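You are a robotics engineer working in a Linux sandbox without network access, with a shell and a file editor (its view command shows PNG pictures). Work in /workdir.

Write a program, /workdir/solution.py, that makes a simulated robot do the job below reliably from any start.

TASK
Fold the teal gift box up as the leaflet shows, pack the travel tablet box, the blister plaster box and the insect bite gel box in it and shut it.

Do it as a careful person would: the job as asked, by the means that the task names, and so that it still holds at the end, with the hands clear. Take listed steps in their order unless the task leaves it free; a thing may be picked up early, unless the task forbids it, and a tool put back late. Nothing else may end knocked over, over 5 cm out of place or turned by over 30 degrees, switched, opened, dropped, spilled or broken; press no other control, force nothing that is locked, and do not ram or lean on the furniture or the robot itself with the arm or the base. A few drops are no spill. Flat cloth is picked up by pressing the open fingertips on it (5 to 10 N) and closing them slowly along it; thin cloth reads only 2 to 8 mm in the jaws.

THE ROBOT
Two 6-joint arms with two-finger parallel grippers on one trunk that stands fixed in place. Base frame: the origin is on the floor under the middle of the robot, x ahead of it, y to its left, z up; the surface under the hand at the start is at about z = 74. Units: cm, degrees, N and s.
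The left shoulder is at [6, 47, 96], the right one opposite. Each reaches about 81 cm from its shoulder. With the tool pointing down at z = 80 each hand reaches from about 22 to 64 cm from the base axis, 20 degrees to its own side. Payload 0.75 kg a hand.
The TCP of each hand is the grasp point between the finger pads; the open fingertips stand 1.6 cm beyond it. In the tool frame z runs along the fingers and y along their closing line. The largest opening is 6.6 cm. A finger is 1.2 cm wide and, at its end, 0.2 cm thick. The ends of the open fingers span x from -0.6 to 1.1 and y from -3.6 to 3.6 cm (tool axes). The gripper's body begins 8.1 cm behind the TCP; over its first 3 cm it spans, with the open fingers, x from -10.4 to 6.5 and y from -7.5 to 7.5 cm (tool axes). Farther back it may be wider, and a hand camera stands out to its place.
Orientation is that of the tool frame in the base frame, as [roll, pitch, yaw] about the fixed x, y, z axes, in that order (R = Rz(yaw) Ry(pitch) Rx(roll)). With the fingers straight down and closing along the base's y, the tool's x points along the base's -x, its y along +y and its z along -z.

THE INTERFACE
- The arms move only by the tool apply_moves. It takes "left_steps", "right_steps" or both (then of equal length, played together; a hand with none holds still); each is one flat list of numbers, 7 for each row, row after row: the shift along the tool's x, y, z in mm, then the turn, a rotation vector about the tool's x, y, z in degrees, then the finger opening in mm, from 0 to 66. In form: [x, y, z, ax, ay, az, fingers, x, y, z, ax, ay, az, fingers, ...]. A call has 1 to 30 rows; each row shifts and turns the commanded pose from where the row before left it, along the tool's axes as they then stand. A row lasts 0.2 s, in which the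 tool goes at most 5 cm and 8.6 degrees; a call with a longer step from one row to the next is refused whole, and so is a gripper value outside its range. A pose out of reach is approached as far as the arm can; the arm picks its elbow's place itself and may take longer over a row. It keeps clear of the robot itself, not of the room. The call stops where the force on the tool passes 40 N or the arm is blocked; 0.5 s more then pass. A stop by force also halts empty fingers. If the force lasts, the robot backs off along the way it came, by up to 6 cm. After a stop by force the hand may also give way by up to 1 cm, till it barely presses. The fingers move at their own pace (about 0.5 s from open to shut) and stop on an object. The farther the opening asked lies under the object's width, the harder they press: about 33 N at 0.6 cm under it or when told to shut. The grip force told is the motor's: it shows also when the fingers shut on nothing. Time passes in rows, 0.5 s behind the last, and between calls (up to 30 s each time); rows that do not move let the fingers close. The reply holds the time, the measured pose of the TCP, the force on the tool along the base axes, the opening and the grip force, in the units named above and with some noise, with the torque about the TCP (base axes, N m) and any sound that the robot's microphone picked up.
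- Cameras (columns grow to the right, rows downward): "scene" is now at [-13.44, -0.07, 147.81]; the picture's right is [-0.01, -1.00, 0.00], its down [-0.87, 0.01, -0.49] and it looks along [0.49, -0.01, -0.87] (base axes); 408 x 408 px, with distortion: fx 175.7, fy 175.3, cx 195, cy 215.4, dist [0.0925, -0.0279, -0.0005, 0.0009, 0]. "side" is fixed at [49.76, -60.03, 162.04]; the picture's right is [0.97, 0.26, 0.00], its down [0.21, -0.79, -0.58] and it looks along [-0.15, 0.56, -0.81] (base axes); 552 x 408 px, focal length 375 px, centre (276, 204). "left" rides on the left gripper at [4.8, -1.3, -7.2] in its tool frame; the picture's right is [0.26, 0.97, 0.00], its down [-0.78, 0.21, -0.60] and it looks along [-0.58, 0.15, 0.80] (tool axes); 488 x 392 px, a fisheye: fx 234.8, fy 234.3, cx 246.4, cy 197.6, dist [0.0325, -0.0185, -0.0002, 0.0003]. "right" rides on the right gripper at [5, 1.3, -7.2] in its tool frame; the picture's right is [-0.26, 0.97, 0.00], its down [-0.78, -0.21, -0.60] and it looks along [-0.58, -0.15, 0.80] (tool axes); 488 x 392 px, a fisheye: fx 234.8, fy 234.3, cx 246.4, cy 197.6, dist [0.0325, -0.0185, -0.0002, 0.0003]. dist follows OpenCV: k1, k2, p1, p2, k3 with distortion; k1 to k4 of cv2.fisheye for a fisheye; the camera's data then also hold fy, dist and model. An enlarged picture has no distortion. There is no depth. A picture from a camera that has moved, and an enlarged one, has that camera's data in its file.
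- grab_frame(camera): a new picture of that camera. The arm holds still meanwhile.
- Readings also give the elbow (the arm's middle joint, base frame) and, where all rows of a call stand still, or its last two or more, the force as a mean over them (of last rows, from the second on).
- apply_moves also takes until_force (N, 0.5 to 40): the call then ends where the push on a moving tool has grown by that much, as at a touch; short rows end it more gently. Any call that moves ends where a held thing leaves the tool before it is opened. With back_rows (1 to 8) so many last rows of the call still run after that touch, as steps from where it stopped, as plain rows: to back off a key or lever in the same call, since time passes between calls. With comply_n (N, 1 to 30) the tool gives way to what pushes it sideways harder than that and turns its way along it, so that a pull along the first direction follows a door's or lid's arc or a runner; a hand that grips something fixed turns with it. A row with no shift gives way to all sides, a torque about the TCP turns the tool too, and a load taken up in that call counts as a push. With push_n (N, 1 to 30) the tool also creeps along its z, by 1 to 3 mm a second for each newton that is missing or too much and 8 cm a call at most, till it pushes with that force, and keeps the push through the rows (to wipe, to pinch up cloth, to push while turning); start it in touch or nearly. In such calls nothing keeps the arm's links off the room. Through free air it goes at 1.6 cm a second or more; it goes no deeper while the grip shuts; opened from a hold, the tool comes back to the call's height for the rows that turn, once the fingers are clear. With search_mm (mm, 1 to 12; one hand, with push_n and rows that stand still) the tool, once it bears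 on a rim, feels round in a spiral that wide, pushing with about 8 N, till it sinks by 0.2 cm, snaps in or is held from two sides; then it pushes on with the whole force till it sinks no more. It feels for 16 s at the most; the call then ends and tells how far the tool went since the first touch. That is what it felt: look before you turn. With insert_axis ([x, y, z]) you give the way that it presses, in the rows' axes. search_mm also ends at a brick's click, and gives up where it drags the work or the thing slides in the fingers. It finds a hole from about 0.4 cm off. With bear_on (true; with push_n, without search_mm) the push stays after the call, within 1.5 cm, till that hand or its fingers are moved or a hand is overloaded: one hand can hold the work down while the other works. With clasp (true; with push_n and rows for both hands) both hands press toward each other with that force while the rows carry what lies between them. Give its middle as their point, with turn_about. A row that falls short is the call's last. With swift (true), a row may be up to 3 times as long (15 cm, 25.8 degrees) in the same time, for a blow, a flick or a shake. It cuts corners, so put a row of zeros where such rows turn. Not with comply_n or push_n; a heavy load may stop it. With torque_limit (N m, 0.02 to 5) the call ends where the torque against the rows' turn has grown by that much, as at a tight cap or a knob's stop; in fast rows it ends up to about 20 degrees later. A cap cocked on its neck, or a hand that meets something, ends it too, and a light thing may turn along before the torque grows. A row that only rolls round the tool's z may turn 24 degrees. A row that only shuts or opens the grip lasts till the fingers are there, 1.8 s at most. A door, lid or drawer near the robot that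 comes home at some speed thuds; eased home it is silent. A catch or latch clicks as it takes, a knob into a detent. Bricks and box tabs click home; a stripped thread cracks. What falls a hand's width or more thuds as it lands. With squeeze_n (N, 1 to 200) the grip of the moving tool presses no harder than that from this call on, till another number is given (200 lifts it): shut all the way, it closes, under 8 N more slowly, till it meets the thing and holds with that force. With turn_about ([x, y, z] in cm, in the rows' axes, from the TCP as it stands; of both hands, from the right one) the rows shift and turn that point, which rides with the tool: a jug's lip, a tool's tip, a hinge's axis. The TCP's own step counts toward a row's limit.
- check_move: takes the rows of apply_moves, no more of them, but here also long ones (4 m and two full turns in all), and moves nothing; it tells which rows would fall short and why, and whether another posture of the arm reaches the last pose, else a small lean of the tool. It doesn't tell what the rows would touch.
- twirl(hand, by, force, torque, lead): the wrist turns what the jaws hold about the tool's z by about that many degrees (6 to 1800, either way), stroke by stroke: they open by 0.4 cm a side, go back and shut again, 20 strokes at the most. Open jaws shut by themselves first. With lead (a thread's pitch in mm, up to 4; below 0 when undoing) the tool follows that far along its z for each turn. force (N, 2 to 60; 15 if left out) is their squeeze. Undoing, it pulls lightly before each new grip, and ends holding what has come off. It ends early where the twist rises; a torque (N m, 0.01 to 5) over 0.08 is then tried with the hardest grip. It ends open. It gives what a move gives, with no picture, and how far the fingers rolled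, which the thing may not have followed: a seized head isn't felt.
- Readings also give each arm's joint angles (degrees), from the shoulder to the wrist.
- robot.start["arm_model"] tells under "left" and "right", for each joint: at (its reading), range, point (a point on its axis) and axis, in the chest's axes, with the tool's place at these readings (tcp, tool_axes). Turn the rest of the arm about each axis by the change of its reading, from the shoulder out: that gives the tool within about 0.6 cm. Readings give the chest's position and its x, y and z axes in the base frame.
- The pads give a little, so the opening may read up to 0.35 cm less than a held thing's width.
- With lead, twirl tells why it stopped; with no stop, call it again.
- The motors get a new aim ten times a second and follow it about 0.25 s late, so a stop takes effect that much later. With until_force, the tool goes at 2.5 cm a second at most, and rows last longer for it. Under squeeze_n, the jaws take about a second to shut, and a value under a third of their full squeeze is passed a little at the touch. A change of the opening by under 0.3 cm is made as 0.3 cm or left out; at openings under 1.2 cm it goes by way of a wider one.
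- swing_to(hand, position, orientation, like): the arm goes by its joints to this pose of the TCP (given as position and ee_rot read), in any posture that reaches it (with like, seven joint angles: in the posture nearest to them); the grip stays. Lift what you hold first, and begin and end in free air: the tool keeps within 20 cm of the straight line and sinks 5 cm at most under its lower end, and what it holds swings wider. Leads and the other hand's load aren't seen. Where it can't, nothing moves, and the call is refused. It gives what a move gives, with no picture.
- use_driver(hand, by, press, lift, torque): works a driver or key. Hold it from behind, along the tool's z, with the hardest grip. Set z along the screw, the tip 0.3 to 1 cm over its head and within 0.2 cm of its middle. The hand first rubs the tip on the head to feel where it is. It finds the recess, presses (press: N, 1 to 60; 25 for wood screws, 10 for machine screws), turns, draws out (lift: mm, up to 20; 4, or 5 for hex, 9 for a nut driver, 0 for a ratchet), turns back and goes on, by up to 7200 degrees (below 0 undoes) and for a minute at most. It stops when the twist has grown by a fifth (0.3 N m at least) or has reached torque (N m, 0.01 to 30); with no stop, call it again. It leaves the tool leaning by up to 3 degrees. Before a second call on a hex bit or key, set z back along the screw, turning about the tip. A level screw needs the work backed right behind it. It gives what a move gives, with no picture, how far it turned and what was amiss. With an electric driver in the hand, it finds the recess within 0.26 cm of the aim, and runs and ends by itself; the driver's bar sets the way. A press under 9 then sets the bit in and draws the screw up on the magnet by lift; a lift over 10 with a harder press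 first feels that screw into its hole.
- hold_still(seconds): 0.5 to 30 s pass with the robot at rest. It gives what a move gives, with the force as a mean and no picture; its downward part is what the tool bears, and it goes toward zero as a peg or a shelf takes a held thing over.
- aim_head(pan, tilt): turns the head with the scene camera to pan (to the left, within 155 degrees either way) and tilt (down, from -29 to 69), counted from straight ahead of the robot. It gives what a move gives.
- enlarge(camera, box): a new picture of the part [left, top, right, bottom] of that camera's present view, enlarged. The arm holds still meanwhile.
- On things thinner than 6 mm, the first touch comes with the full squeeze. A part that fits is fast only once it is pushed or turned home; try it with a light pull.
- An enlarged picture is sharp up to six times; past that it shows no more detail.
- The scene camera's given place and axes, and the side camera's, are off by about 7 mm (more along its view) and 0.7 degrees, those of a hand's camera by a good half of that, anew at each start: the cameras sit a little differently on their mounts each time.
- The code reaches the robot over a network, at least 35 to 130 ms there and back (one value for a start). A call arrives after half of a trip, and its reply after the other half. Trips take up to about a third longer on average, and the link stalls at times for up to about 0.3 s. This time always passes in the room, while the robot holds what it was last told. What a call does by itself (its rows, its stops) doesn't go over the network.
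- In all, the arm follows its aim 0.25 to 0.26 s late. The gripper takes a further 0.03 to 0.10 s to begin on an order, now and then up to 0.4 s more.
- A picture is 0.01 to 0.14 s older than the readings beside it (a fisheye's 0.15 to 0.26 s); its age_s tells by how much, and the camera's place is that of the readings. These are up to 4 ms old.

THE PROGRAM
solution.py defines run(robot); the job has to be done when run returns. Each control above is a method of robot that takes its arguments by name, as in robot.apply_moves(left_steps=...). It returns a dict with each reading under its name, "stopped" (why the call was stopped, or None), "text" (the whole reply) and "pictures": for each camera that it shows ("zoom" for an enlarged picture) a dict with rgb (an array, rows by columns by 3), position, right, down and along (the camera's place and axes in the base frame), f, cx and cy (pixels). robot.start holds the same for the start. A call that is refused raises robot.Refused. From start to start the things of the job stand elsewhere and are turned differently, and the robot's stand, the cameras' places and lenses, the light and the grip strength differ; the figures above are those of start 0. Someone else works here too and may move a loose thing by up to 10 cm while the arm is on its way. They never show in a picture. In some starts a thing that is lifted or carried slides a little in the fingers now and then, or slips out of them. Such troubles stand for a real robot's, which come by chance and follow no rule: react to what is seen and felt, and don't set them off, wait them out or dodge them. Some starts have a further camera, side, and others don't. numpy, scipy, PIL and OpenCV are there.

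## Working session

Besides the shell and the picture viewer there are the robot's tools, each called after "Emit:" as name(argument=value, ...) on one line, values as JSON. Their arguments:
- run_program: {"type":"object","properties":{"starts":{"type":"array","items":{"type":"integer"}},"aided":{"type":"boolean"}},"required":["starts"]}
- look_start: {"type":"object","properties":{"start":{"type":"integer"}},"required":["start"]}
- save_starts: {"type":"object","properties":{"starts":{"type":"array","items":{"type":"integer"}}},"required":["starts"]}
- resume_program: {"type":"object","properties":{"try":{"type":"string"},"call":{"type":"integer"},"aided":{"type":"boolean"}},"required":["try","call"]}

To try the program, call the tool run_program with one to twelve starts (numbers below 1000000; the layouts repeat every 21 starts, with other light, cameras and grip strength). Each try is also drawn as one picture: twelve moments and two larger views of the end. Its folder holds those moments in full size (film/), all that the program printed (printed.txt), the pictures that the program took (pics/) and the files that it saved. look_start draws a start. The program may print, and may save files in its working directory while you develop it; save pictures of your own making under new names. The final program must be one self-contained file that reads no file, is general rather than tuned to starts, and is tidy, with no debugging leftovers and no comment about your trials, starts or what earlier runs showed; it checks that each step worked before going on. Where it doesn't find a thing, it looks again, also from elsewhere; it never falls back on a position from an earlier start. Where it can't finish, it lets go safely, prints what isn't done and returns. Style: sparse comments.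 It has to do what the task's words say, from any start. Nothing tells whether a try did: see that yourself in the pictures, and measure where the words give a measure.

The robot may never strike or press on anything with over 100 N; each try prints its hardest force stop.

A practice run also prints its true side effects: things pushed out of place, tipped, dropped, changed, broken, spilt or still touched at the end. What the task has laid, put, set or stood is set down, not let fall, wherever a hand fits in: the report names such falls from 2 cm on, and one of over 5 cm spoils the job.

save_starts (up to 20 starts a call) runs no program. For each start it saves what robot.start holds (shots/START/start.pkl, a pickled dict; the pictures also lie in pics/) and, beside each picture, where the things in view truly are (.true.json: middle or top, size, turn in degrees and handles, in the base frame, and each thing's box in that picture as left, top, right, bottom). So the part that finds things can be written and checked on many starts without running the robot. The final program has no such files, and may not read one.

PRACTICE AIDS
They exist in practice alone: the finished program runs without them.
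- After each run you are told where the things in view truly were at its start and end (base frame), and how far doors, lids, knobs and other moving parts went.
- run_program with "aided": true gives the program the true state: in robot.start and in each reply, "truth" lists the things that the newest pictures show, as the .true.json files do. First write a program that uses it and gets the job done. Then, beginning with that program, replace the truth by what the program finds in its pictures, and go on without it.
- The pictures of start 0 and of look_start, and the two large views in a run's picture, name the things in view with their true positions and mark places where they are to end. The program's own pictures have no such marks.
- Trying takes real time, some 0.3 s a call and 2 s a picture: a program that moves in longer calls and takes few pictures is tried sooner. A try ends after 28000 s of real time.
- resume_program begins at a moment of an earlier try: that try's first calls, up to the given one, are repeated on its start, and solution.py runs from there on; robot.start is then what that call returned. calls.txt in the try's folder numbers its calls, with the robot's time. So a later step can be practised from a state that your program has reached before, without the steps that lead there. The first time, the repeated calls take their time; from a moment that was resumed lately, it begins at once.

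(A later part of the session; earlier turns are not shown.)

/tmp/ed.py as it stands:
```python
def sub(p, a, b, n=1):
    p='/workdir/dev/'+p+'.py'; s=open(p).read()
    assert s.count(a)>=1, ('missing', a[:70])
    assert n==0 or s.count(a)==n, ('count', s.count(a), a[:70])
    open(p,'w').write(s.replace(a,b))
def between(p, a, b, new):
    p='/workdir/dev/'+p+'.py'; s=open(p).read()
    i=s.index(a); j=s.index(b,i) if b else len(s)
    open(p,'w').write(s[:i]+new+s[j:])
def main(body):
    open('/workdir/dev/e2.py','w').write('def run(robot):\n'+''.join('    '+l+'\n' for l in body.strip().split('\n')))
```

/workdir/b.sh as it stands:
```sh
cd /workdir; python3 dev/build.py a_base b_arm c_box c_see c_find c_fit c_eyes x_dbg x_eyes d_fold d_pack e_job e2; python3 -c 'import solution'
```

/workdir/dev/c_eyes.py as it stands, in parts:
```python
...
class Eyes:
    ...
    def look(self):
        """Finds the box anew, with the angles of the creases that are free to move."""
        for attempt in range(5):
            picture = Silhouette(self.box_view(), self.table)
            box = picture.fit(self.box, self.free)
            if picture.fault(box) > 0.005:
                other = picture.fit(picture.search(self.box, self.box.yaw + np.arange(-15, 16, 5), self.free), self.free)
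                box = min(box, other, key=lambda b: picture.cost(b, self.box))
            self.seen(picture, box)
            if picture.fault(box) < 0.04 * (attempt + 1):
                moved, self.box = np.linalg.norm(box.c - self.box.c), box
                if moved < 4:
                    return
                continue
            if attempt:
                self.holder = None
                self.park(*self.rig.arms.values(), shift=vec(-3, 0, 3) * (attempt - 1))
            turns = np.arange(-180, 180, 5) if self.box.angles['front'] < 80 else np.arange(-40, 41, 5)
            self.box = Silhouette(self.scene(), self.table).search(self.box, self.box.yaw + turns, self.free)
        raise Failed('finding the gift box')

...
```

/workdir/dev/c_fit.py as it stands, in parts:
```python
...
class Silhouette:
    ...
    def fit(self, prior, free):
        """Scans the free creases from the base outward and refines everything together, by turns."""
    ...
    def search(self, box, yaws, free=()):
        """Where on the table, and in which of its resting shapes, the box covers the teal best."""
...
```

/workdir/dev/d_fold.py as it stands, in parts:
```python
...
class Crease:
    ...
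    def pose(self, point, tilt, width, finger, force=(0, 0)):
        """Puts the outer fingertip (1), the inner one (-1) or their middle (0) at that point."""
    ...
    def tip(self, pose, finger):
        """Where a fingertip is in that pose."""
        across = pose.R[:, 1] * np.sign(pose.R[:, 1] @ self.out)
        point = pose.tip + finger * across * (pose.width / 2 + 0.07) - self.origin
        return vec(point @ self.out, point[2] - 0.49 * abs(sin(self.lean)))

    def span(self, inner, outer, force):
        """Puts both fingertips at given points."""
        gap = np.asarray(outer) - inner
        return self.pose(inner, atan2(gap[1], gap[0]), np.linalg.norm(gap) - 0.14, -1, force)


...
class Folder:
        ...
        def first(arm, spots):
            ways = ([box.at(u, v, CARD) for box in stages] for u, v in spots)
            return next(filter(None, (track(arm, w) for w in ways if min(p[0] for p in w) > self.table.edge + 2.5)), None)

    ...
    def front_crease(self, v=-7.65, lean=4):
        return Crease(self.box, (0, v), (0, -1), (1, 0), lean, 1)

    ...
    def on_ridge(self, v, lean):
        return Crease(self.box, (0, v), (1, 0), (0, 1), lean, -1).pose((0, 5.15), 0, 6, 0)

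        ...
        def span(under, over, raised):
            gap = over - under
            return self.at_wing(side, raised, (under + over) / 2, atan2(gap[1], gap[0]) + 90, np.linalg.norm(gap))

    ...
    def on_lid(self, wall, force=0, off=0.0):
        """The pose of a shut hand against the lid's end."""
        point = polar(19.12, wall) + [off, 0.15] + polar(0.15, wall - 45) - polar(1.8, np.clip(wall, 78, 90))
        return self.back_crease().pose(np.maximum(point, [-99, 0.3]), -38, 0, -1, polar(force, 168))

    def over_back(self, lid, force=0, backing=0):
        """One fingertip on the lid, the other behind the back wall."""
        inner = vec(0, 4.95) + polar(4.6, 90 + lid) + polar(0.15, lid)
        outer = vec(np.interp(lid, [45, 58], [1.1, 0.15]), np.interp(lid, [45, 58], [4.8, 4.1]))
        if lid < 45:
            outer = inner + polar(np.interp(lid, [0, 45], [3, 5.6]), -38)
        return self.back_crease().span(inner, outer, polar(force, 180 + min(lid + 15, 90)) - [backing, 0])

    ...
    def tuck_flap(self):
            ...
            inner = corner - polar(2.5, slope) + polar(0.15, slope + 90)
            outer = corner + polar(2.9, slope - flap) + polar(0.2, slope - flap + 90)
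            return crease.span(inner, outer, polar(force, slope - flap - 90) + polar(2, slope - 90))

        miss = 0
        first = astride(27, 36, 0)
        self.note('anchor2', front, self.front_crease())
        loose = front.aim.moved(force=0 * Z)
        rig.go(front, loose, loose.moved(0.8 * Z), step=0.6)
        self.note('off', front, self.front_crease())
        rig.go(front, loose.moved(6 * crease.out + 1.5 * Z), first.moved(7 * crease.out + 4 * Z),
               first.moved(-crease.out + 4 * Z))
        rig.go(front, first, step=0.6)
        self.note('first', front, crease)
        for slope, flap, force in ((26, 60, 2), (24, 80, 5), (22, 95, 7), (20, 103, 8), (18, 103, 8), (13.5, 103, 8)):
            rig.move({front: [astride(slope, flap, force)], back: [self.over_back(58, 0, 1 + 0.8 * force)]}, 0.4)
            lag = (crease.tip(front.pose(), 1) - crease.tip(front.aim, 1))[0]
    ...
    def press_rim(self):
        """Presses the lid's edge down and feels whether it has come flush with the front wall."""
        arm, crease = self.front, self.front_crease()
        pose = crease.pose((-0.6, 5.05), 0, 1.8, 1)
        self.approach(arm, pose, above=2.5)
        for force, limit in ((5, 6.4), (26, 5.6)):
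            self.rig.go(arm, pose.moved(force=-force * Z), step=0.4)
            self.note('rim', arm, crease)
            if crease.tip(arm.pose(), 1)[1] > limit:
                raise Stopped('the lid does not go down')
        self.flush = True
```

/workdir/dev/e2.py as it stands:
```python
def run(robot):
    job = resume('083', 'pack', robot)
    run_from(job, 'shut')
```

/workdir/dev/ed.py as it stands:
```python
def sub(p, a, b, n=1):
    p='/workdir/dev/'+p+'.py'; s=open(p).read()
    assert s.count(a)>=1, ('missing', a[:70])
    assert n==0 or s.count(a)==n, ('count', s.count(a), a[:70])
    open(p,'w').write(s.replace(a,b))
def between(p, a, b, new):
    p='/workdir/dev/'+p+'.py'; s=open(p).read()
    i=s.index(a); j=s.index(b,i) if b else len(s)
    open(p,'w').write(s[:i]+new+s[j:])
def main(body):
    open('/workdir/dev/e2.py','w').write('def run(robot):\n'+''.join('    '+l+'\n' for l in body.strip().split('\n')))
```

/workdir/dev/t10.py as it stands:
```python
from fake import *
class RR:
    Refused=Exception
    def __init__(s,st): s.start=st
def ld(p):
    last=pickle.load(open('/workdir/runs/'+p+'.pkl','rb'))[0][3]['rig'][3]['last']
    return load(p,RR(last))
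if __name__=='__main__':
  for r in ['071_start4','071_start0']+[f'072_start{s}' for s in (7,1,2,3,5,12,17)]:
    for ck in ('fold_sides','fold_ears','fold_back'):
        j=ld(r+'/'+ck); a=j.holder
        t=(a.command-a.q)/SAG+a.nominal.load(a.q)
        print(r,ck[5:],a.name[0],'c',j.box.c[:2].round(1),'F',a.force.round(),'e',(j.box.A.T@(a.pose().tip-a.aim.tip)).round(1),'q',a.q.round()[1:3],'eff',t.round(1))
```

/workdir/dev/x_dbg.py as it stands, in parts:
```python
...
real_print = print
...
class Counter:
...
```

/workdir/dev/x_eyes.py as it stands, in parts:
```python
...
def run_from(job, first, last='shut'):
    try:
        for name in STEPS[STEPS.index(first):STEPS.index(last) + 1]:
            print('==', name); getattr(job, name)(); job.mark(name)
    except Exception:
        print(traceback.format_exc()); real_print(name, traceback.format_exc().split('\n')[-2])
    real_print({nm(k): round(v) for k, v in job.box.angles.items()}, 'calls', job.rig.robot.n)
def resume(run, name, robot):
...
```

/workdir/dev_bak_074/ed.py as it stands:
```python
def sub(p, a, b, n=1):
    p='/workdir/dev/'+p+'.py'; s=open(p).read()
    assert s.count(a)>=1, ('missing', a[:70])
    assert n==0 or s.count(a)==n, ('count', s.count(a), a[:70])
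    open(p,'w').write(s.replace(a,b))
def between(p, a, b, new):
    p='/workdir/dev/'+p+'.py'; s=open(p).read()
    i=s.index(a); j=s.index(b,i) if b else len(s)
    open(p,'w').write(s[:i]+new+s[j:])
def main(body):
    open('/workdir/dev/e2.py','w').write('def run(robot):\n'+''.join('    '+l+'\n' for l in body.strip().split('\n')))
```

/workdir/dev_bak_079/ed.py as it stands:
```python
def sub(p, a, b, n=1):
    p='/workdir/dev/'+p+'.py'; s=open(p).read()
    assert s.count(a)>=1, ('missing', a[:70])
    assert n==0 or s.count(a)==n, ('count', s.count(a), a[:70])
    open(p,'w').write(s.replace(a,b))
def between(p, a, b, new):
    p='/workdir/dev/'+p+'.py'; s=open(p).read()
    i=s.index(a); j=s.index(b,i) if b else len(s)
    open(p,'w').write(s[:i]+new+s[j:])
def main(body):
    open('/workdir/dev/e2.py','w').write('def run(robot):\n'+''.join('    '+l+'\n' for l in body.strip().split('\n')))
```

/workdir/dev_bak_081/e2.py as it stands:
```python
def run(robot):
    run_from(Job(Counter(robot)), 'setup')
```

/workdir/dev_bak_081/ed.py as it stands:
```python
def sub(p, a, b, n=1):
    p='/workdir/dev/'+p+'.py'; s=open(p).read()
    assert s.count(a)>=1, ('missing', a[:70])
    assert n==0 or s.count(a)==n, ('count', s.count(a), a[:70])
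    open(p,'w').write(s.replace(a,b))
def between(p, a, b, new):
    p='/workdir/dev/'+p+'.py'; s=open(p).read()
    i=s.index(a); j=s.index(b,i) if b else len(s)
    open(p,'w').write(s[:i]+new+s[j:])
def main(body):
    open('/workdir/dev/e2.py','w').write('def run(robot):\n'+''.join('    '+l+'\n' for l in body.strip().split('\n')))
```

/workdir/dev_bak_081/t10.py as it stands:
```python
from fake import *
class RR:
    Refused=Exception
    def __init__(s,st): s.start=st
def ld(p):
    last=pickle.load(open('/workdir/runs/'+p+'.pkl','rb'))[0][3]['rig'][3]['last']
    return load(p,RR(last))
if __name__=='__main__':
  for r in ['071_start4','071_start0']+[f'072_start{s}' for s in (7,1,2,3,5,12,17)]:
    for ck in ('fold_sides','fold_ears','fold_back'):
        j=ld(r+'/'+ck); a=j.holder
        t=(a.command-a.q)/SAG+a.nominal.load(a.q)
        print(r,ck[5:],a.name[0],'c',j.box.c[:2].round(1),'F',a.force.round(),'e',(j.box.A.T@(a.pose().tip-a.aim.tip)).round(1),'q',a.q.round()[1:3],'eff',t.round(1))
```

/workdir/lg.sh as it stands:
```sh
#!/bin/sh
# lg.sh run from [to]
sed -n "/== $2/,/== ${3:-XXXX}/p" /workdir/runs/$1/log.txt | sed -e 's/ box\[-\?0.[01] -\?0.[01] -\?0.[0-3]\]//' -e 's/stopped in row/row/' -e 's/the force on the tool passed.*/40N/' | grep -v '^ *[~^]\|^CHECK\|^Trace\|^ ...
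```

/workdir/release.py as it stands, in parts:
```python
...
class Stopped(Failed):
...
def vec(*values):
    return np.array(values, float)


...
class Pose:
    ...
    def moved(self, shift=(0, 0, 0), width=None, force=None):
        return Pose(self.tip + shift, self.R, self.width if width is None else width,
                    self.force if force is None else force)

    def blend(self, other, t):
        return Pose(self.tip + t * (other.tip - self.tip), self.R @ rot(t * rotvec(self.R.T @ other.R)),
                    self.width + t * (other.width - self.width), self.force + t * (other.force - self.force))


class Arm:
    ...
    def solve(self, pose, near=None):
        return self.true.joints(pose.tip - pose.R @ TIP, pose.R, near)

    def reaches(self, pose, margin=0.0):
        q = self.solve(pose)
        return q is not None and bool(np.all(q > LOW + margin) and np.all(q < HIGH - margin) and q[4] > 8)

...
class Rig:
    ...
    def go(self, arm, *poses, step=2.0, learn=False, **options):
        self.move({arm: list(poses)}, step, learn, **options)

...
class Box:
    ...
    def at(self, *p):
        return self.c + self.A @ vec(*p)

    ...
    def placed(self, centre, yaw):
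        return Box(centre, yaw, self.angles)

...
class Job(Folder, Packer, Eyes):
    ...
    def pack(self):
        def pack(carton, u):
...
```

```bash
cd /workdir/dev && cat > p_tmp.py <<'EOF'
from ed import *
sub('d_fold', "rig.go(front, loose, loose.moved(0.8 * Z), step=0.6)", "rig.go(front, loose, loose.moved(0.3 * Z), loose.moved(crease.out + 0.6 * Z), step=0.6)")
main("""job = resume('083', 'pack', robot)
def once():
    del job.tuck_flap
    raise Stopped('test')
job.tuck_flap = once
run_from(job, 'shut')""")
EOF
python3 p_tmp.py; cd .. && sh b.sh
```

```text
(no output)
```

Emit:
resume_program(try="083_start2105", call=469, aided=true)

```text
start 2105: the program ran to its end; ended at 1136 s after 59 calls; force stops 0; side effects: none; picture: runs/089_start2105/film.png
truly, at the start (base frame, cm): teal gift box middle [38.8, 5.7, 74.1], turned -174.0 degrees; travel tablet box middle [44.7, 31.7, 74.9], turned 88.0 degrees; teal gift box inside top [38.8, 5.5, 74.3], turned -174.0 degrees; blister plaster box middle [60.3, 36.1, 74.8], turned 69.0 degrees; insect bite gel box middle [46.9, -33.7, 75.0], turned -110.0 degrees; teal gift box right back ear middle [28.8, -5.4, 74.1], turned to 0.0 degrees (shut 90.0, open 0.0); teal gift box right lid wing middle [30.7, -15.1, 74.1], turned to 0.0 degrees (shut 90.0, open 0.0); teal gift box back wall middle [39.8, -4.4, 74.1], turned to -0.0 degrees (shut 90.0, open 0.0); teal gift box lid middle [40.7, -13.9, 74.1], turned to 0.0 degrees (shut 90.0, open 0.0); teal gift box right side middle [27.8, 4.6, 74.1], turned to 0.0 degrees (shut 90.0, open 0.0); teal gift box lid flap middle [41.6, -22.9, 74.1], turned to 0.0 degrees (shut 90.0, open 0.0); teal gift box left lid wing middle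 [50.7, -13.2, 74.1], turned to 0.0 degrees (shut 90.0, open 0.0); teal gift box left back ear middle [50.8, -3.2, 74.1], turned to 0.0 degrees (shut 90.0, open 0.0); teal gift box inner wall middle [37.3, 21.1, 74.1], turned to 0.0 degrees (shut 90.0, open 0.0); teal gift box wall top middle [37.5, 18.4, 74.1], turned to -0.0 degrees (shut 90.0, open 0.0); teal gift box front wall middle [37.8, 15.7, 74.1], turned to -0.0 degrees (shut 90.0, open 0.0)
truly, at the end (base frame, cm): teal gift box middle [41.8, 6.5, 74.1], turned -180.0 degrees; travel tablet box middle [36.8, 5.5, 75.2], turned 90.0 degrees; teal gift box inside top [41.8, 6.4, 74.3], turned -180.0 degrees; blister plaster box middle [46.1, 5.7, 75.1], turned -90.0 degrees; insect bite gel box middle [41.5, 5.8, 75.3], turned -90.0 degrees; teal gift box wall top middle [41.8, 13.9, 78.9], turned to 91.4 degrees (shut 90.0, open 0.0); teal gift box front wall middle [41.8, 14.2, 76.6], turned to 89.4 degrees (shut 90.0, open 0.0); teal gift box inner wall middle [41.8, 13.5, 76.6], turned to 87.8 degrees (shut 90.0, open 0.0); teal gift box lid flap middle [41.8, 13.1, 77.0], turned to 86.8 degrees (shut 90.0, open 0.0); face cream pot middle [42.7, 81.7, 110.9], turned -81.0 degrees; teal gift box lid middle [41.8, 5.8, 78.9], turned to 92.7 degrees (shut 90.0, open 0.0); teal gift box right side middle [33.2, 6.5, 76.6], turned to 90.7 degrees (shut 90.0, open 0.0); teal gift box right lid wing middle [33.7, 6.1, 77.1], turned to 94.9 degrees (shut 90.0, open 0.0); camomile tea box middle [42.5, -84.5, 84.0], turned -90.0 degrees; teal gift box left side middle [50.5, 6.6, 76.6], turned to 89.4 degrees (shut 90.0, open 0.0)
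truly, parts that move: teal gift box right back ear turns from 90 (shut) to 0 (open) degrees: 0 at the start, 0 to 91.6 on the way, 89.4 at the end; teal gift box right lid wing turns from 90 (shut) to 0 (open) degrees: 0 at the start, 0 to 95.5 on the way, 94.9 at the end; teal gift box back wall turns from 90 (shut) to 0 (open) degrees: -0 at the start, -0 to 90.6 on the way, 87.4 at the end; teal gift box lid turns from 90 (shut) to 0 (open) degrees: 0 at the start, -0.1 to 92.7 on the way, 92.7 at the end; teal gift box right side turns from 90 (shut) to 0 (open) degrees: 0 at the start, 0 to 90.7 on the way, 90.7 at the end; teal gift box lid flap turns from 90 (shut) to 0 (open) degrees: 0 at the start, 0 to 103.2 on the way, 86.8 at the end; teal gift box left lid wing turns from 90 (shut) to 0 (open) degrees: 0 at the start, 0 to 95 on the way, 94.4 at the end; teal gift box left back ear turns from 90 (shut) to 0 (open) degrees: 0 at the start, 0 to 92.2 on the way, 89.4 at the end
from 083_start2105/pack.pkl 0.01
{'FW': 90, 'WT': 88, 'IW': 92, 'BW': 88, 'LID': 96, 'FL': 57, 's-': 90, 'e--': 90, 'e-+': 90, 'w-': 97, 's+': 90, 'e+-': 90, 'e++': 90, 'w+': 97} calls 528
```

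```bash
cd /workdir && ./lg.sh 089_start2105 shut
```

```text
== shut
anchor    (-0.23,4.93)(-0.23,4.90) w=5.92 g=0 F=[-7  2 13]
up       BW=84 LID=8 F=[-10  -9   0] e=[-0.07 -0.13  0.07]
lowered  BW=91 LID=56 (-3.72,7.39)(0.32,3.93) w=5.18 g=0 F=[ -9 -11   6]
STOP test 
Trouble in shutting the lid: test
look39 IW=92/88 BW=49 LID=25 FL=51 mv[-0.0 -3.4 0.1] fault 0.019
look40 IW=92/88 fault 0.018
anchor   BW=47 IW=88 LID=27 (-0.36,4.94)(-0.27,4.92) w=6.02 g=0 F=[ 0 -2 12]
up       LID=32 F=[-11 -11  -1] e=[-0.03 -0.12  0.2 ]
lowered  BW=91 LID=56 (-3.71,7.33)(0.32,3.91) w=5.15 g=0 F=[-10 -12   6]
anchor2   (-0.34,4.93)(-0.24,4.92) w=6.02 g=1 F=[-2  0 12]
off      LID=55 (0.17,5.72)(0.26,5.73) w=6.02 g=0 F=[10 -7 -9]
first    LID=61 (-5.06,10.48)(0.12,11.21) w=5.09 g=0 F=[ 3 -3  6]
f26 60 0.22 FL=58 LID=66 box[0.0 -0.3 1.1] (-4.85,9.85)(0.07,9.40) w=4.8 g=0 F=[ 12 -12  -3]
f24 80 0.11 BW=89 FL=74 LID=71 box[0.1 0.2 1.1] (-4.41,9.34)(-0.27,7.96) w=4.22 g=1 F=[ 12 -10  -4]
f22 95 -0.34 FL=101 LID=72 box[0.0 0.0 1.8] tilt 1 (-4.57,9.14)(-1.21,7.27) w=3.71 g=1 F=[-2  2  4]
f20 103 -0.15 BW=87 FL=103 LID=74 box[-0.0 0.1 1.4] (-4.33,9.17)(-1.43,7.05) w=3.46 g=1 F=[2 1 5]
f18 103 -0.17 LID=76 box[0.0 0.0 1.8] (-4.22,8.84)(-1.39,6.62) w=3.46 g=1 F=[2 1 6]
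f13.5 103 -0.14 LID=80 box[0.1 0.0 1.4] (-3.94,7.99)(-1.31,5.54) w=3.46 g=1 F=[2 1 5]
open     FL=91 LID=86 lbe=89 rbe=89 box[0.0 -0.3 1.8] (-4.00,6.62)(-0.61,5.43) w=3.46 g=1 F=[-10   9   3]
down     FL=89 LID=90 box[0.1 -0.3 1.8] (-3.76,5.67)(-0.22,5.29) w=3.42 g=0 F=[-10  11   3]
look41 IW=92/88 BW=88 LID=95/90 FL=57/89 mv[0.0 -0.3 1.3] 
look42 IW=92/88 LID=95/90 FL=56/89 
rim      FL=87 LID=93 (-2.55,5.01)(-0.49,5.01) w=1.92 g=1 F=[ 4 -5 12]
rim       (-2.56,5.02)(-0.50,5.03) w=1.92 g=1 F=[ 2  0 16]
look43 IW=92/88 FL=57/87 
```

```bash
cd /workdir/dev && cat t11.py | head -14; cat > t19.py <<'EOF'
from t11 import *
for d in sorted(glob.glob('/workdir/runs/08[01]*')+glob.glob('/workdir/runs/079*')):
    if not os.path.exists(d+'/pack.pkl'): continue
    j=ld(d[14:]+'/pack'); b0=j.box; o=[]
    for dy in (-6,-3,0,4,8,12):
      for dx in (0,):
        j.box=b0.placed(b0.at(dx,-dy,0),b0.yaw); cr=j.front_crease(lean=15)
        a=j.on_ridge(-6.95,-44); first=cr.span(vec(-4.8,10.4),vec(0.3,11.1),(0,0))
        f=[a,a.moved(6*Z),a.moved(6*cr.out+1.5*Z)]+[a.moved(6*cr.out+1.5*Z).blend(first.moved(7*cr.out+4*Z),t) for t in (.25,.5,.75,1)]+[first.moved(-cr.out+4*Z),first,j.front_crease().pose((-0.6,5.05),0,1.8,1)]
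        bk=[j.on_lid(26,0,4.5),j.on_lid(70,0,4.5),j.on_lid(90),j.over_back(0),j.over_back(58)]
        o.append(''.join('.x'[not j.front.reaches(p,0)] for p in f)+'|'+''.join('.x'[not j.back.reaches(p,0)] for p in bk))
        if dy==0: q=j.front.solve(a).round()
    real_print(d[14:],b0.c[:2].round(),*o,q)
EOF
cd /tmp && PYTHONPATH=/workdir/dev:/workdir python3 /workdir/dev/t19.py
```

```text
from t10 import *
import json, glob
def pic(f):
    j=json.load(open(f[:-4]+'.json')); j['rgb']=cv2.imread(f)[...,::-1].copy(); return j
def zoom(job,f):
    v=View(pic(f)); v.p,v.R=v.p+job.head_shift,job.head_turn@v.R; return v
if __name__=='__main__':
    job=ld('073_start28/pack'); v=zoom(job,'/workdir/runs/073_start28/pics/610_zoom.png'); c=job.cartons[2]
    pts=grid(*(x+np.arange(-16,16,0.1) for x in job.box.c[:2]),76)
    rgb=v.sample(v.rgb,pts); hue,sat,light=chroma(rgb,job.table.colour)
    own=(np.abs(wrap(hue-c.hue))<24)&(sat>0.11)&(sat<1.5)&(light>-0.55)
    print(job.table.colour, rgb[160,140],hue[160,140],sat[160,140],light[160,140])
    cv2.imwrite('/workdir/v/a.png',np.hstack([rgb[...,::-1],np.dstack([own*255,is_teal(rgb)*255,(light>-0.15)*255])]).astype(np.uint8))
    print(fit_carton(v,c,job.box.at(0,.3,0),16,job.table,job.table.colour), job.box.A.T@(c.c-job.box.c))Traceback (most recent call last):
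  File "/workdir/dev/t19.py", line 1, in <module>
    from t11 import *
  File "/workdir/dev/t11.py", line 1, in <module>
    from t10 import *
  File "/workdir/dev/t10.py", line 1, in <module>
    from fake import *
  File "/workdir/dev/fake.py", line 3, in <module>
    from solution import *
  File "/workdir/solution.py", line 4, in <module>
    import cv2
ModuleNotFoundError: No module named 'cv2'
```

```bash
cd /tmp && python3 /workdir/dev/t19.py
```

```text
079_start1000 [41.  3.] ..........|..... ..........|..... ..........|..... ..........|..... ..........|..... ..........|..... [  32.   34.  104.   72.   41. -114.]
079_start1005 [42.  3.] ..........|..... ..........|..... ..........|..... ..........|..... ..........|..... ..........|..... [  29.   37.   97.   68.   44. -112.]
079_start1009 [42.  3.] ..........|..... ..........|..... ..........|..... ..........|..... ..........|..... ..........|..... [  31.   35.  101.   65.   43. -113.]
079_start1010 [42.  2.] ..........|..... ..........|..... ..........|..... ..........|..... ..........|..... ..........|..... [  32.   36.   99.   66.   42. -111.]
079_start1015 [43.  3.] ..........|..... ..........|..... ..........|..... ..........|..... ..........|..... ..........|..... [  30.   37.   97.   65.   44. -112.]
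079_start1016 [42.  3.] ..........|..... ..........|..... ..........|..... ..........|..... ..........|..... ..........|..... [  32.   35.  101.   64.   41. -112.]
079_start1017 [42.  3.] ..........|..... ..........|..... ..........|..... ..........|..... ..........|..... ..........|..... [  31.   36.   99.   67.   43. -114.]
079_start1024 [44.  4.] ..........|..... ..........|..... ..........|..... ..........|..... ..........|..... ..........|..... [  30.   38.   95.   60.   46. -108.]
079_start1029 [42.  2.] ..........|..... ..........|..... ..........|..... ..........|..... ..........|..... ..........|..... [  32.   36.   99.   66.   42. -110.]
079_start1035 [41.  3.] ..........|..... ..........|..... ..........|..... ..........|..... ..........|..... ..........|..... [  32.   36.  100.   64.   43. -116.]
079_start1039 [42. -3.] ..........|..... ..........|..... ..........|..... ..........|..... ..........|..... ..........|..... [  32.   35.  101.   67.   41. -118.]
079_start1040 [42.  2.] ..........|..... ..........|..... ..........|..... ..........|..... ..........|..... ..........|..... [  31.   37.   97.   64.   43. -115.]
081_start1005 [42.  3.] ..........|..... ..........|..... ..........|..... ..........|..... ..........|..... ..........|..... [  30.   36.   99.   70.   43. -112.]
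081_start1015 [43.  3.] ..........|..... ..........|..... ..........|..... ..........|..... ..........|..... ..........|..... [  30.   37.   98.   66.   43. -112.]
081_start1029 [41.  2.] ..........|..... ..........|..... ..........|..... ..........|..... ..........|..... ..........|..... [  34.   34.  103.   70.   39. -111.]
081_start1031 [42.  2.] ..........|..... ..........|..... ..........|..... ..........|..... ..........|..... ..........|..... [  32.   37.   97.   64.   44. -109.]
081_start1035 [42.  3.] ..........|..... ..........|..... ..........|..... ..........|..... ..........|..... ..........|..... [  32.   36.  100.   65.   43. -115.]
081_start1038 [42.  3.] ..........|..... ..........|..... ..........|..... ..........|..... ..........|..... ..........|..... [  31.   37.   97.   65.   45. -113.]
081_start1040 [42.  2.] ..........|..... ..........|..... ..........|..... ..........|..... ..........|..... ..........|..... [  32.   37.   98.   65.   42. -115.]
081_start1041 [42.  2.] ..........|..... ..........|..... ..........|..... ..........|..... ..........|..... ..........|..... [  31.   34.  103.   74.   39. -108.]
081_start1046 [42. -3.] ..........|..... ..........|..... ..........|..... ..........|..... ..........|..... ..........|..... [  31.   37.   98.   63.   46. -111.]
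081_start16 [44.  4.] ..........|..... ..........|..... ..........|..... ..........|..... ..........|..... ..........|..... [  30.   38.   96.   59.   46. -108.]
081_start23 [42.  3.] ..........|..... ..........|..... ..........|..... ..........|..... ..........|..... ..........|..... [  33.   35.  101.   68.   41. -110.]
081_start25 [44.  3.] ..........|..... ..........|..... ..........|..... ..........|..... ..........|..... ..........|..... [  29.   38.   95.   63.   45. -107.]
```

```bash
cd /workdir && for f in runs/07[6-9]*/log.txt runs/08[01]*/log.txt; do grep '^rim' $f | sed -e 's/ w=.*F=/ /' -e 's/^rim *//' | tr '\n' '|' | cut -c1-190; done | grep -v '^$'
```

```text
FL=86 LID=93 WT=91 lw=94 (-2.38,4.95)(-0.33,4.96) [ 2  1 21]|
FL=86 LID=93 WT=92 rw=95 (-2.40,4.94)(-0.53,4.94) [ 1 -1 20]|
FL=84 IW=86 LID=94 WT=95 rw=95 (-2.49,4.70)(-0.62,4.71) [ 0  2 17]|
FL=85 IW=86 LID=93 WT=95 (-2.61,4.99)(-0.77,5.00) [ 1  0 19]|
FL=86 LID=93 WT=92 (-2.52,5.03)(-0.65,5.03) [ 10 -11  24]|
FL=86 LID=93 WT=92 rw=94 (-2.44,5.02)(-0.56,5.03) [ 2  0 23]|
FL=85 IW=87 LID=93 WT=93 rw=94 (-2.70,4.91)(-0.68,4.91) [ 0  0 21]|
FL=86 LID=93 WT=92 (-2.54,4.93)(-0.53,4.93) [ 6 -5 20]|
FL=85 IW=86 LID=93 WT=95 (-2.64,4.95)(-0.60,4.94) [ 12 -11  23]|
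FL=87 LID=93 rw=94 (-2.48,5.03)(-0.41,5.03) [ 11 -13  26]|
FL=87 LID=93 rw=94 (-2.31,4.98)(-0.39,4.99) [-4  4 20]|
FL=86 LID=93 WT=91 (-2.43,4.88)(-0.55,4.88) [ 10 -12  25]|
FL=86 LID=93 WT=90 rw=94 (-2.47,5.06)(-0.60,5.05) [ 10 -10  21]|
FL=85 LID=93 WT=92 (-2.40,5.04)(-0.53,5.04) [ 3 -4 21]|
FL=87 LID=93 (-2.38,5.02)(-0.50,5.02) [ 1 -2 21]|
FL=87 LID=93 rw=94 (-2.40,4.98)(-0.37,4.98) [ 6 -6 20]|
FL=86 LID=93 WT=92 (-2.55,5.06)(-0.67,5.06) [ 12 -13  26]|
FL=85 LID=94 WT=92 (-2.72,4.86)(-0.84,4.86) [ 7 -7 20]|
FL=86 LID=93 WT=90 rw=94 (-2.55,5.11)(-0.65,5.10) [ 6 -8 20]|
FL=86 LID=93 WT=90 rw=95 (-2.48,4.99)(-0.49,4.99) [-3  5 19]|
FL=86 LID=93 lw=94 (-2.56,5.04)(-0.53,5.03) [ 5  6 20]|
FL=87 LID=93 (-2.52,5.03)(-0.65,5.04) [ 2 -3  9]|FL=86 FW=90 WT=92 lfe=90 (-2.61,5.01)(-0.74,5.01) [ 6 -6 17]|
FL=87 LID=93 (-2.39,4.91)(-0.51,4.92) [-7  8  6]|(-2.37,4.89)(-0.50,4.90) [-9  8 12]|
FL=87 LID=93 (-2.24,5.01)(-0.17,5.04) [-1  1 10]|(-2.29,5.06)(-0.22,5.07) [ 0  2 12]|
FL=87 LID=93 (-2.43,5.08)(-0.51,5.10) [-3  5 10]|FW=90 rfe=90 (-2.60,5.09)(-0.61,5.09) [-5  5 16]|
FL=87 LID=93 lw=94 (-2.43,5.02)(-0.53,5.03) [-2  2 10]|FL=86 FW=90 WT=92 (-2.56,5.00)(-0.63,5.00) [-11  10  16]|
FL=87 LID=93 lw=94 box[0.0 -0.3 0.6] (-2.52,4.98)(-0.61,4.99) [-6  4  8]|FL=86 FW=90 WT=92 (-2.72,4.98)(-0.76,4.97) [-6  6 15]|
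FL=87 LID=93 lw=94 (-2.41,5.02)(-0.36,5.02) [1 0 8]|(-2.49,5.03)(-0.41,5.04) [ 4 -4 16]|
FL=87 LID=93 lw=94 (-2.23,5.00)(-0.36,5.01) [-7  8  7]|FL=86 WT=90 (-2.25,5.00)(-0.38,5.00) [ 1  0 16]|
FL=87 LID=93 (-2.35,4.99)(-0.44,5.00) [ 5 -5 10]|(-2.29,4.94)(-0.38,4.95) [-11  10  14]|
FL=87 LID=93 (-2.10,4.95)(-0.15,4.96) [ 6  6 14]|FW=90 lfe=91 (-2.22,5.00)(-0.25,5.01) [-11 -12  16]|
FL=87 FW=90 LID=93 rfe=91 (-2.69,4.99)(-0.77,4.99) [-2  2 11]|(-2.74,5.04)(-0.80,5.05) [-3  1 16]|
FL=87 LID=93 rw=94 (-2.46,5.06)(-0.58,5.06) [-6  9  6]|FL=86 WT=90 rfe=90 (-2.55,5.03)(-0.65,5.02) [ 4 -2 16]|
FL=87 LID=93 rw=93 (-2.44,5.03)(-0.52,5.03) [0 2 8]|(-2.42,5.01)(-0.50,5.02) [-10   9  11]|
```

```bash
cd /workdir/dev && cat > p_tmp.py <<'EOF'
from ed import *
sub('d_fold', """            if crease.tip(arm.pose(), 1)[1] > limit:
                raise Stopped('the lid does not go down')
""", """            height = crease.tip(arm.pose(), 1)[1]
            if height > limit:
                raise Stopped('the lid does not go down')
            if height < 5.2:
                break
""")
sub('c_eyes', """                other = picture.fit(picture.search(self.box, self.box.yaw + np.arange(-15, 16, 5), self.free), self.free)
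                box = min(box, other, key""", """                other = picture.search(self.box, self.box.yaw + np.arange(-15, 16, 5), self.free)
                box = min(box, picture.fit(other, self.free), key""")
main("run_from(Job(Counter(robot)), 'setup')")
EOF
python3 p_tmp.py; cd .. && sh b.sh; rm -rf dev_bak_090; cp -r dev dev_bak_090
```

```text
(no output)
```

Emit:
run_program(starts=[2112,2113,2114,2115,2116,2117,2118,2119,2120,2124,2126,2131], aided=true)

```text
start 2112: the program ran to its end; ended at 1158 s after 587 calls; force stops 0; side effects: none; picture: runs/090_start2112/film.png
truly, at the start (base frame, cm): teal gift box middle [37.6, 12.8, 74.1], turned 167.0 degrees; travel tablet box middle [56.5, 27.7, 74.9], turned -34.0 degrees; teal gift box inside top [37.6, 12.6, 74.3], turned 167.0 degrees; blister plaster box middle [43.4, 50.9, 74.8], turned 146.0 degrees; insect bite gel box middle [50.2, -21.6, 75.0], turned 165.0 degrees; teal gift box lid middle [33.2, -6.3, 74.1], turned to -0.0 degrees (shut 90.0, open 0.0); teal gift box back wall middle [35.4, 3.0, 74.1], turned to -0.0 degrees (shut 90.0, open 0.0); teal gift box left lid wing middle [42.9, -8.9, 74.1], turned to 0.0 degrees (shut 90.0, open 0.0); teal gift box left back ear middle [46.2, 0.6, 74.1], turned to 0.0 degrees (shut 90.0, open 0.0); teal gift box right lid wing middle [23.4, -4.4, 74.1], turned to 0.0 degrees (shut 90.0, open 0.0); teal gift box right back ear middle [24.6, 5.5, 74.1], turned to 0.0 degrees (shut 90.0, open 0.0); teal gift box lid flap middle [31.2, -15.2, 74.1], turned to 0.0 degrees (shut 90.0, open 0.0); teal gift box inner wall middle [41.1, 27.9, 74.1], turned to 0.0 degrees (shut 90.0, open 0.0); teal gift box wall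 top middle [40.5, 25.3, 74.1], turned to -0.0 degrees (shut 90.0, open 0.0); teal gift box left side middle [48.4, 10.3, 74.1], turned to 0.0 degrees (shut 90.0, open 0.0); teal gift box front wall middle [39.9, 22.6, 74.1], turned to -0.0 degrees (shut 90.0, open 0.0)
truly, at the end (base frame, cm): teal gift box middle [41.5, 2.8, 74.1], turned 177.0 degrees; travel tablet box middle [36.7, 2.7, 75.2], turned -95.0 degrees; teal gift box inside top [41.5, 2.6, 74.3], turned 177.0 degrees; blister plaster box middle [45.8, 1.1, 75.1], turned 87.0 degrees; insect bite gel box middle [41.3, 2.7, 75.3], turned -94.0 degrees; zinc capsule box middle [41.9, -74.1, 111.0], turned -90.0 degrees; camomile tea box middle [42.5, -74.5, 84.0], turned -90.0 degrees; camomile tea box middle [49.8, -74.5, 84.0], turned -90.0 degrees; teal gift box wall top middle [41.9, 10.1, 79.0], turned to 90.2 degrees (shut 90.0, open 0.0); teal gift box right front ear middle [36.2, 10.4, 76.5], turned to 89.6 degrees (shut 90.0, open 0.0); teal gift box front wall middle [41.9, 10.5, 76.6], turned to 89.4 degrees (shut 90.0, open 0.0); teal gift box inner wall middle [41.9, 9.7, 76.6], turned to 89.0 degrees (shut 90.0, open 0.0); teal gift box lid flap middle [41.9, 9.3, 77.0], turned to 86.9 degrees (shut 90.0, open 0.0); teal gift box left front ear middle [47.6, 9.8, 76.5], turned to 89.6 degrees (shut 90.0, open 0.0); teal gift box back wall middle [41.2, -5.0, 76.6], turned to 87.4 degrees (shut 90.0, open 0.0); teal gift box right back ear middle [35.3, -4.3, 76.5], turned to 89.5 degrees (shut 90.0, open 0.0)
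truly, parts that move: teal gift box lid turns from 90 (shut) to 0 (open) degrees: -0 at the start, -12.1 to 92.7 on the way, 92.7 at the end; teal gift box back wall turns from 90 (shut) to 0 (open) degrees: -0 at the start, -0 to 90.6 on the way, 87.4 at the end; teal gift box left lid wing turns from 90 (shut) to 0 (open) degrees: 0 at the start, -1 to 172 on the way, 95.3 at the end; teal gift box left back ear turns from 90 (shut) to 0 (open) degrees: 0 at the start, -65 to 165.3 on the way, 89.4 at the end; teal gift box right lid wing turns from 90 (shut) to 0 (open) degrees: 0 at the start, 0 to 172 on the way, 94 at the end; teal gift box right back ear turns from 90 (shut) to 0 (open) degrees: 0 at the start, -74.3 to 172 on the way, 89.5 at the end; teal gift box lid flap turns from 90 (shut) to 0 (open) degrees: 0 at the start, -24.9 to 104.9 on the way, 86.9 at the end; teal gift box inner wall turns from 90 (shut) to 0 (open) degrees: 0 at the start, 0 to 112.7 on the way, 89 at the end
{'FW': 90, 'WT': 88, 'IW': 92, 'BW': 88, 'LID': 95, 'FL': 66, 's-': 90, 'e--': 90, 'e-+': 90, 'w-': 97, 's+': 90, 'e+-': 90, 'e++': 90, 'w+': 97} calls 587

start 2113: the program ran to its end; ended at 1100 s after 538 calls; force stops 0; side effects: none; picture: runs/090_start2113/film.png
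truly, at the start (base frame, cm): teal gift box middle [37.7, 20.9, 74.1], turned 162.0 degrees; travel tablet box middle [40.9, 53.3, 74.9], turned -116.0 degrees; teal gift box inside top [37.7, 20.8, 74.3], turned 162.0 degrees; blister plaster box middle [54.4, 43.7, 74.8], turned -75.0 degrees; insect bite gel box middle [42.6, -26.7, 75.0], turned -46.0 degrees; teal gift box lid middle [31.7, 2.2, 74.1], turned to -0.0 degrees (shut 90.0, open 0.0); teal gift box left lid wing middle [41.2, -1.1, 74.1], turned to 0.0 degrees (shut 90.0, open 0.0); teal gift box back wall middle [34.7, 11.3, 74.1], turned to -0.0 degrees (shut 90.0, open 0.0); teal gift box lid flap middle [29.0, -6.4, 74.1], turned to 0.0 degrees (shut 90.0, open 0.0); teal gift box left back ear middle [45.2, 8.0, 74.1], turned to 0.0 degrees (shut 90.0, open 0.0); teal gift box right lid wing middle [22.1, 5.0, 74.1], turned to 0.0 degrees (shut 90.0, open 0.0); teal gift box right back ear middle [24.1, 14.8, 74.1], turned to 0.0 degrees (shut 90.0, open 0.0); teal gift box inner wall middle [42.4, 35.7, 74.1], turned to -0.0 degrees (shut 90.0, open 0.0); teal gift box wall top middle [41.6, 33.1, 74.1], turned to -0.0 degrees (shut 90.0, open 0.0); teal gift box left side middle [48.3, 17.6, 74.1], turned to 0.0 degrees (shut 90.0, open 0.0); teal gift box right front ear middle [30.3, 34.1, 74.1], turned to -0.0 degrees (shut 90.0, open 0.0)
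truly, at the end (base frame, cm): teal gift box middle [41.9, 2.7, 74.1], turned 177.0 degrees; travel tablet box middle [37.2, 2.3, 75.2], turned 86.0 degrees; teal gift box inside top [41.8, 2.5, 74.3], turned 177.0 degrees; blister plaster box middle [46.2, 2.2, 75.1], turned -94.0 degrees; insect bite gel box middle [41.6, 2.2, 75.3], turned 87.0 degrees; camomile tea box middle [42.5, -74.5, 84.0], turned -90.0 degrees; camomile tea box middle [49.8, -74.5, 84.0], turned -90.0 degrees; teal gift box wall top middle [42.3, 10.0, 79.0], turned to 90.3 degrees (shut 90.0, open 0.0); teal gift box right front ear middle [36.5, 10.3, 76.6], turned to 89.6 degrees (shut 90.0, open 0.0); teal gift box front wall middle [42.3, 10.3, 76.6], turned to 89.4 degrees (shut 90.0, open 0.0); teal gift box inner wall middle [42.2, 9.6, 76.6], turned to 88.8 degrees (shut 90.0, open 0.0); teal gift box lid flap middle [42.2, 9.2, 77.0], turned to 86.9 degrees (shut 90.0, open 0.0); teal gift box left front ear middle [48.0, 9.7, 76.6], turned to 89.6 degrees (shut 90.0, open 0.0); teal gift box back wall middle [41.4, -5.1, 76.6], turned to 87.4 degrees (shut 90.0, open 0.0); teal gift box right back ear middle [35.5, -4.3, 76.6], turned to 89.4 degrees (shut 90.0, open 0.0)
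truly, parts that move: teal gift box lid turns from 90 (shut) to 0 (open) degrees: -0 at the start, -8 to 92.7 on the way, 92.7 at the end; teal gift box left lid wing turns from 90 (shut) to 0 (open) degrees: 0 at the start, -0.2 to 172 on the way, 94.5 at the end; teal gift box back wall turns from 90 (shut) to 0 (open) degrees: -0 at the start, -0 to 90.5 on the way, 87.4 at the end; teal gift box lid flap turns from 90 (shut) to 0 (open) degrees: 0 at the start, -24.7 to 104.8 on the way, 86.9 at the end; teal gift box left back ear turns from 90 (shut) to 0 (open) degrees: 0 at the start, -64.2 to 167.6 on the way, 89.4 at the end; teal gift box right lid wing turns from 90 (shut) to 0 (open) degrees: 0 at the start, 0 to 172 on the way, 94.2 at the end; teal gift box right back ear turns from 90 (shut) to 0 (open) degrees: 0 at the start, -34.2 to 163.4 on the way, 89.4 at the end; teal gift box inner wall turns from 90 (shut) to 0 (open) degrees: -0 at the start, -0.1 to 109 on the way, 88.8 at the end
{'FW': 90, 'WT': 88, 'IW': 92, 'BW': 88, 'LID': 96, 'FL': 59, 's-': 90, 'e--': 90, 'e-+': 90, 'w-': 97, 's+': 90, 'e+-': 90, 'e++': 90, 'w+': 97} calls 538

start 2114: the program ran to its end; ended at 1182 s after 594 calls; force stops 0; side effects: none; picture: runs/090_start2114/film.png
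truly, at the start (base frame, cm): teal gift box middle [47.8, -6.8, 74.1], turned -168.0 degrees; travel tablet box middle [38.5, 18.0, 74.9], turned 108.0 degrees; teal gift box inside top [47.8, -7.0, 74.3], turned -168.0 degrees; blister plaster box middle [63.7, 19.7, 74.8], turned -22.0 degrees; insect bite gel box middle [36.1, -43.1, 75.0], turned 122.0 degrees; teal gift box right side middle [37.0, -9.1, 74.1], turned to 0.0 degrees (shut 90.0, open 0.0); teal gift box right back ear middle [39.1, -18.9, 74.1], turned to 0.0 degrees (shut 90.0, open 0.0); teal gift box right front ear middle [34.9, 1.0, 74.1], turned to -0.0 degrees (shut 90.0, open 0.0); teal gift box right lid wing middle [42.1, -28.4, 74.1], turned to 0.0 degrees (shut 90.0, open 0.0); teal gift box back wall middle [49.9, -16.7, 74.1], turned to -0.0 degrees (shut 90.0, open 0.0); teal gift box inner wall middle [44.6, 8.4, 74.1], turned to 0.0 degrees (shut 90.0, open 0.0); teal gift box front wall middle [45.7, 3.1, 74.1], turned to -0.0 degrees (shut 90.0, open 0.0); teal gift box wall top middle [45.2, 5.8, 74.1], turned to -0.0 degrees (shut 90.0, open 0.0); teal gift box lid middle [51.8, -26.0, 74.1], turned to 0.0 degrees (shut 90.0, open 0.0); teal gift box left side middle [58.6, -4.5, 74.1], turned to 0.0 degrees (shut 90.0, open 0.0); teal gift box left back ear middle [60.7, -14.3, 74.1], turned to 0.0 degrees (shut 90.0, open 0.0)
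truly, at the end (base frame, cm): teal gift box middle [41.9, 2.6, 74.1], turned 178.0 degrees; travel tablet box middle [37.1, 2.1, 75.2], turned 88.0 degrees; teal gift box inside top [41.9, 2.4, 74.3], turned 178.0 degrees; blister plaster box middle [46.6, 2.3, 75.1], turned -91.0 degrees; insect bite gel box middle [41.8, 2.0, 75.3], turned -92.0 degrees; teal gift box wall top middle [42.1, 9.9, 78.9], turned to 91.8 degrees (shut 90.0, open 0.0); teal gift box right front ear middle [36.5, 10.1, 76.5], turned to 89.6 degrees (shut 90.0, open 0.0); teal gift box front wall middle [42.1, 10.2, 76.6], turned to 89.4 degrees (shut 90.0, open 0.0); teal gift box inner wall middle [42.1, 9.5, 76.6], turned to 87.3 degrees (shut 90.0, open 0.0); teal gift box lid flap middle [42.1, 9.1, 77.0], turned to 86.9 degrees (shut 90.0, open 0.0); teal gift box left front ear middle [47.8, 9.7, 76.5], turned to 89.6 degrees (shut 90.0, open 0.0); teal gift box back wall middle [41.7, -5.2, 76.6], turned to 87.4 degrees (shut 90.0, open 0.0); teal gift box right back ear middle [35.8, -4.6, 76.5], turned to 89.5 degrees (shut 90.0, open 0.0)
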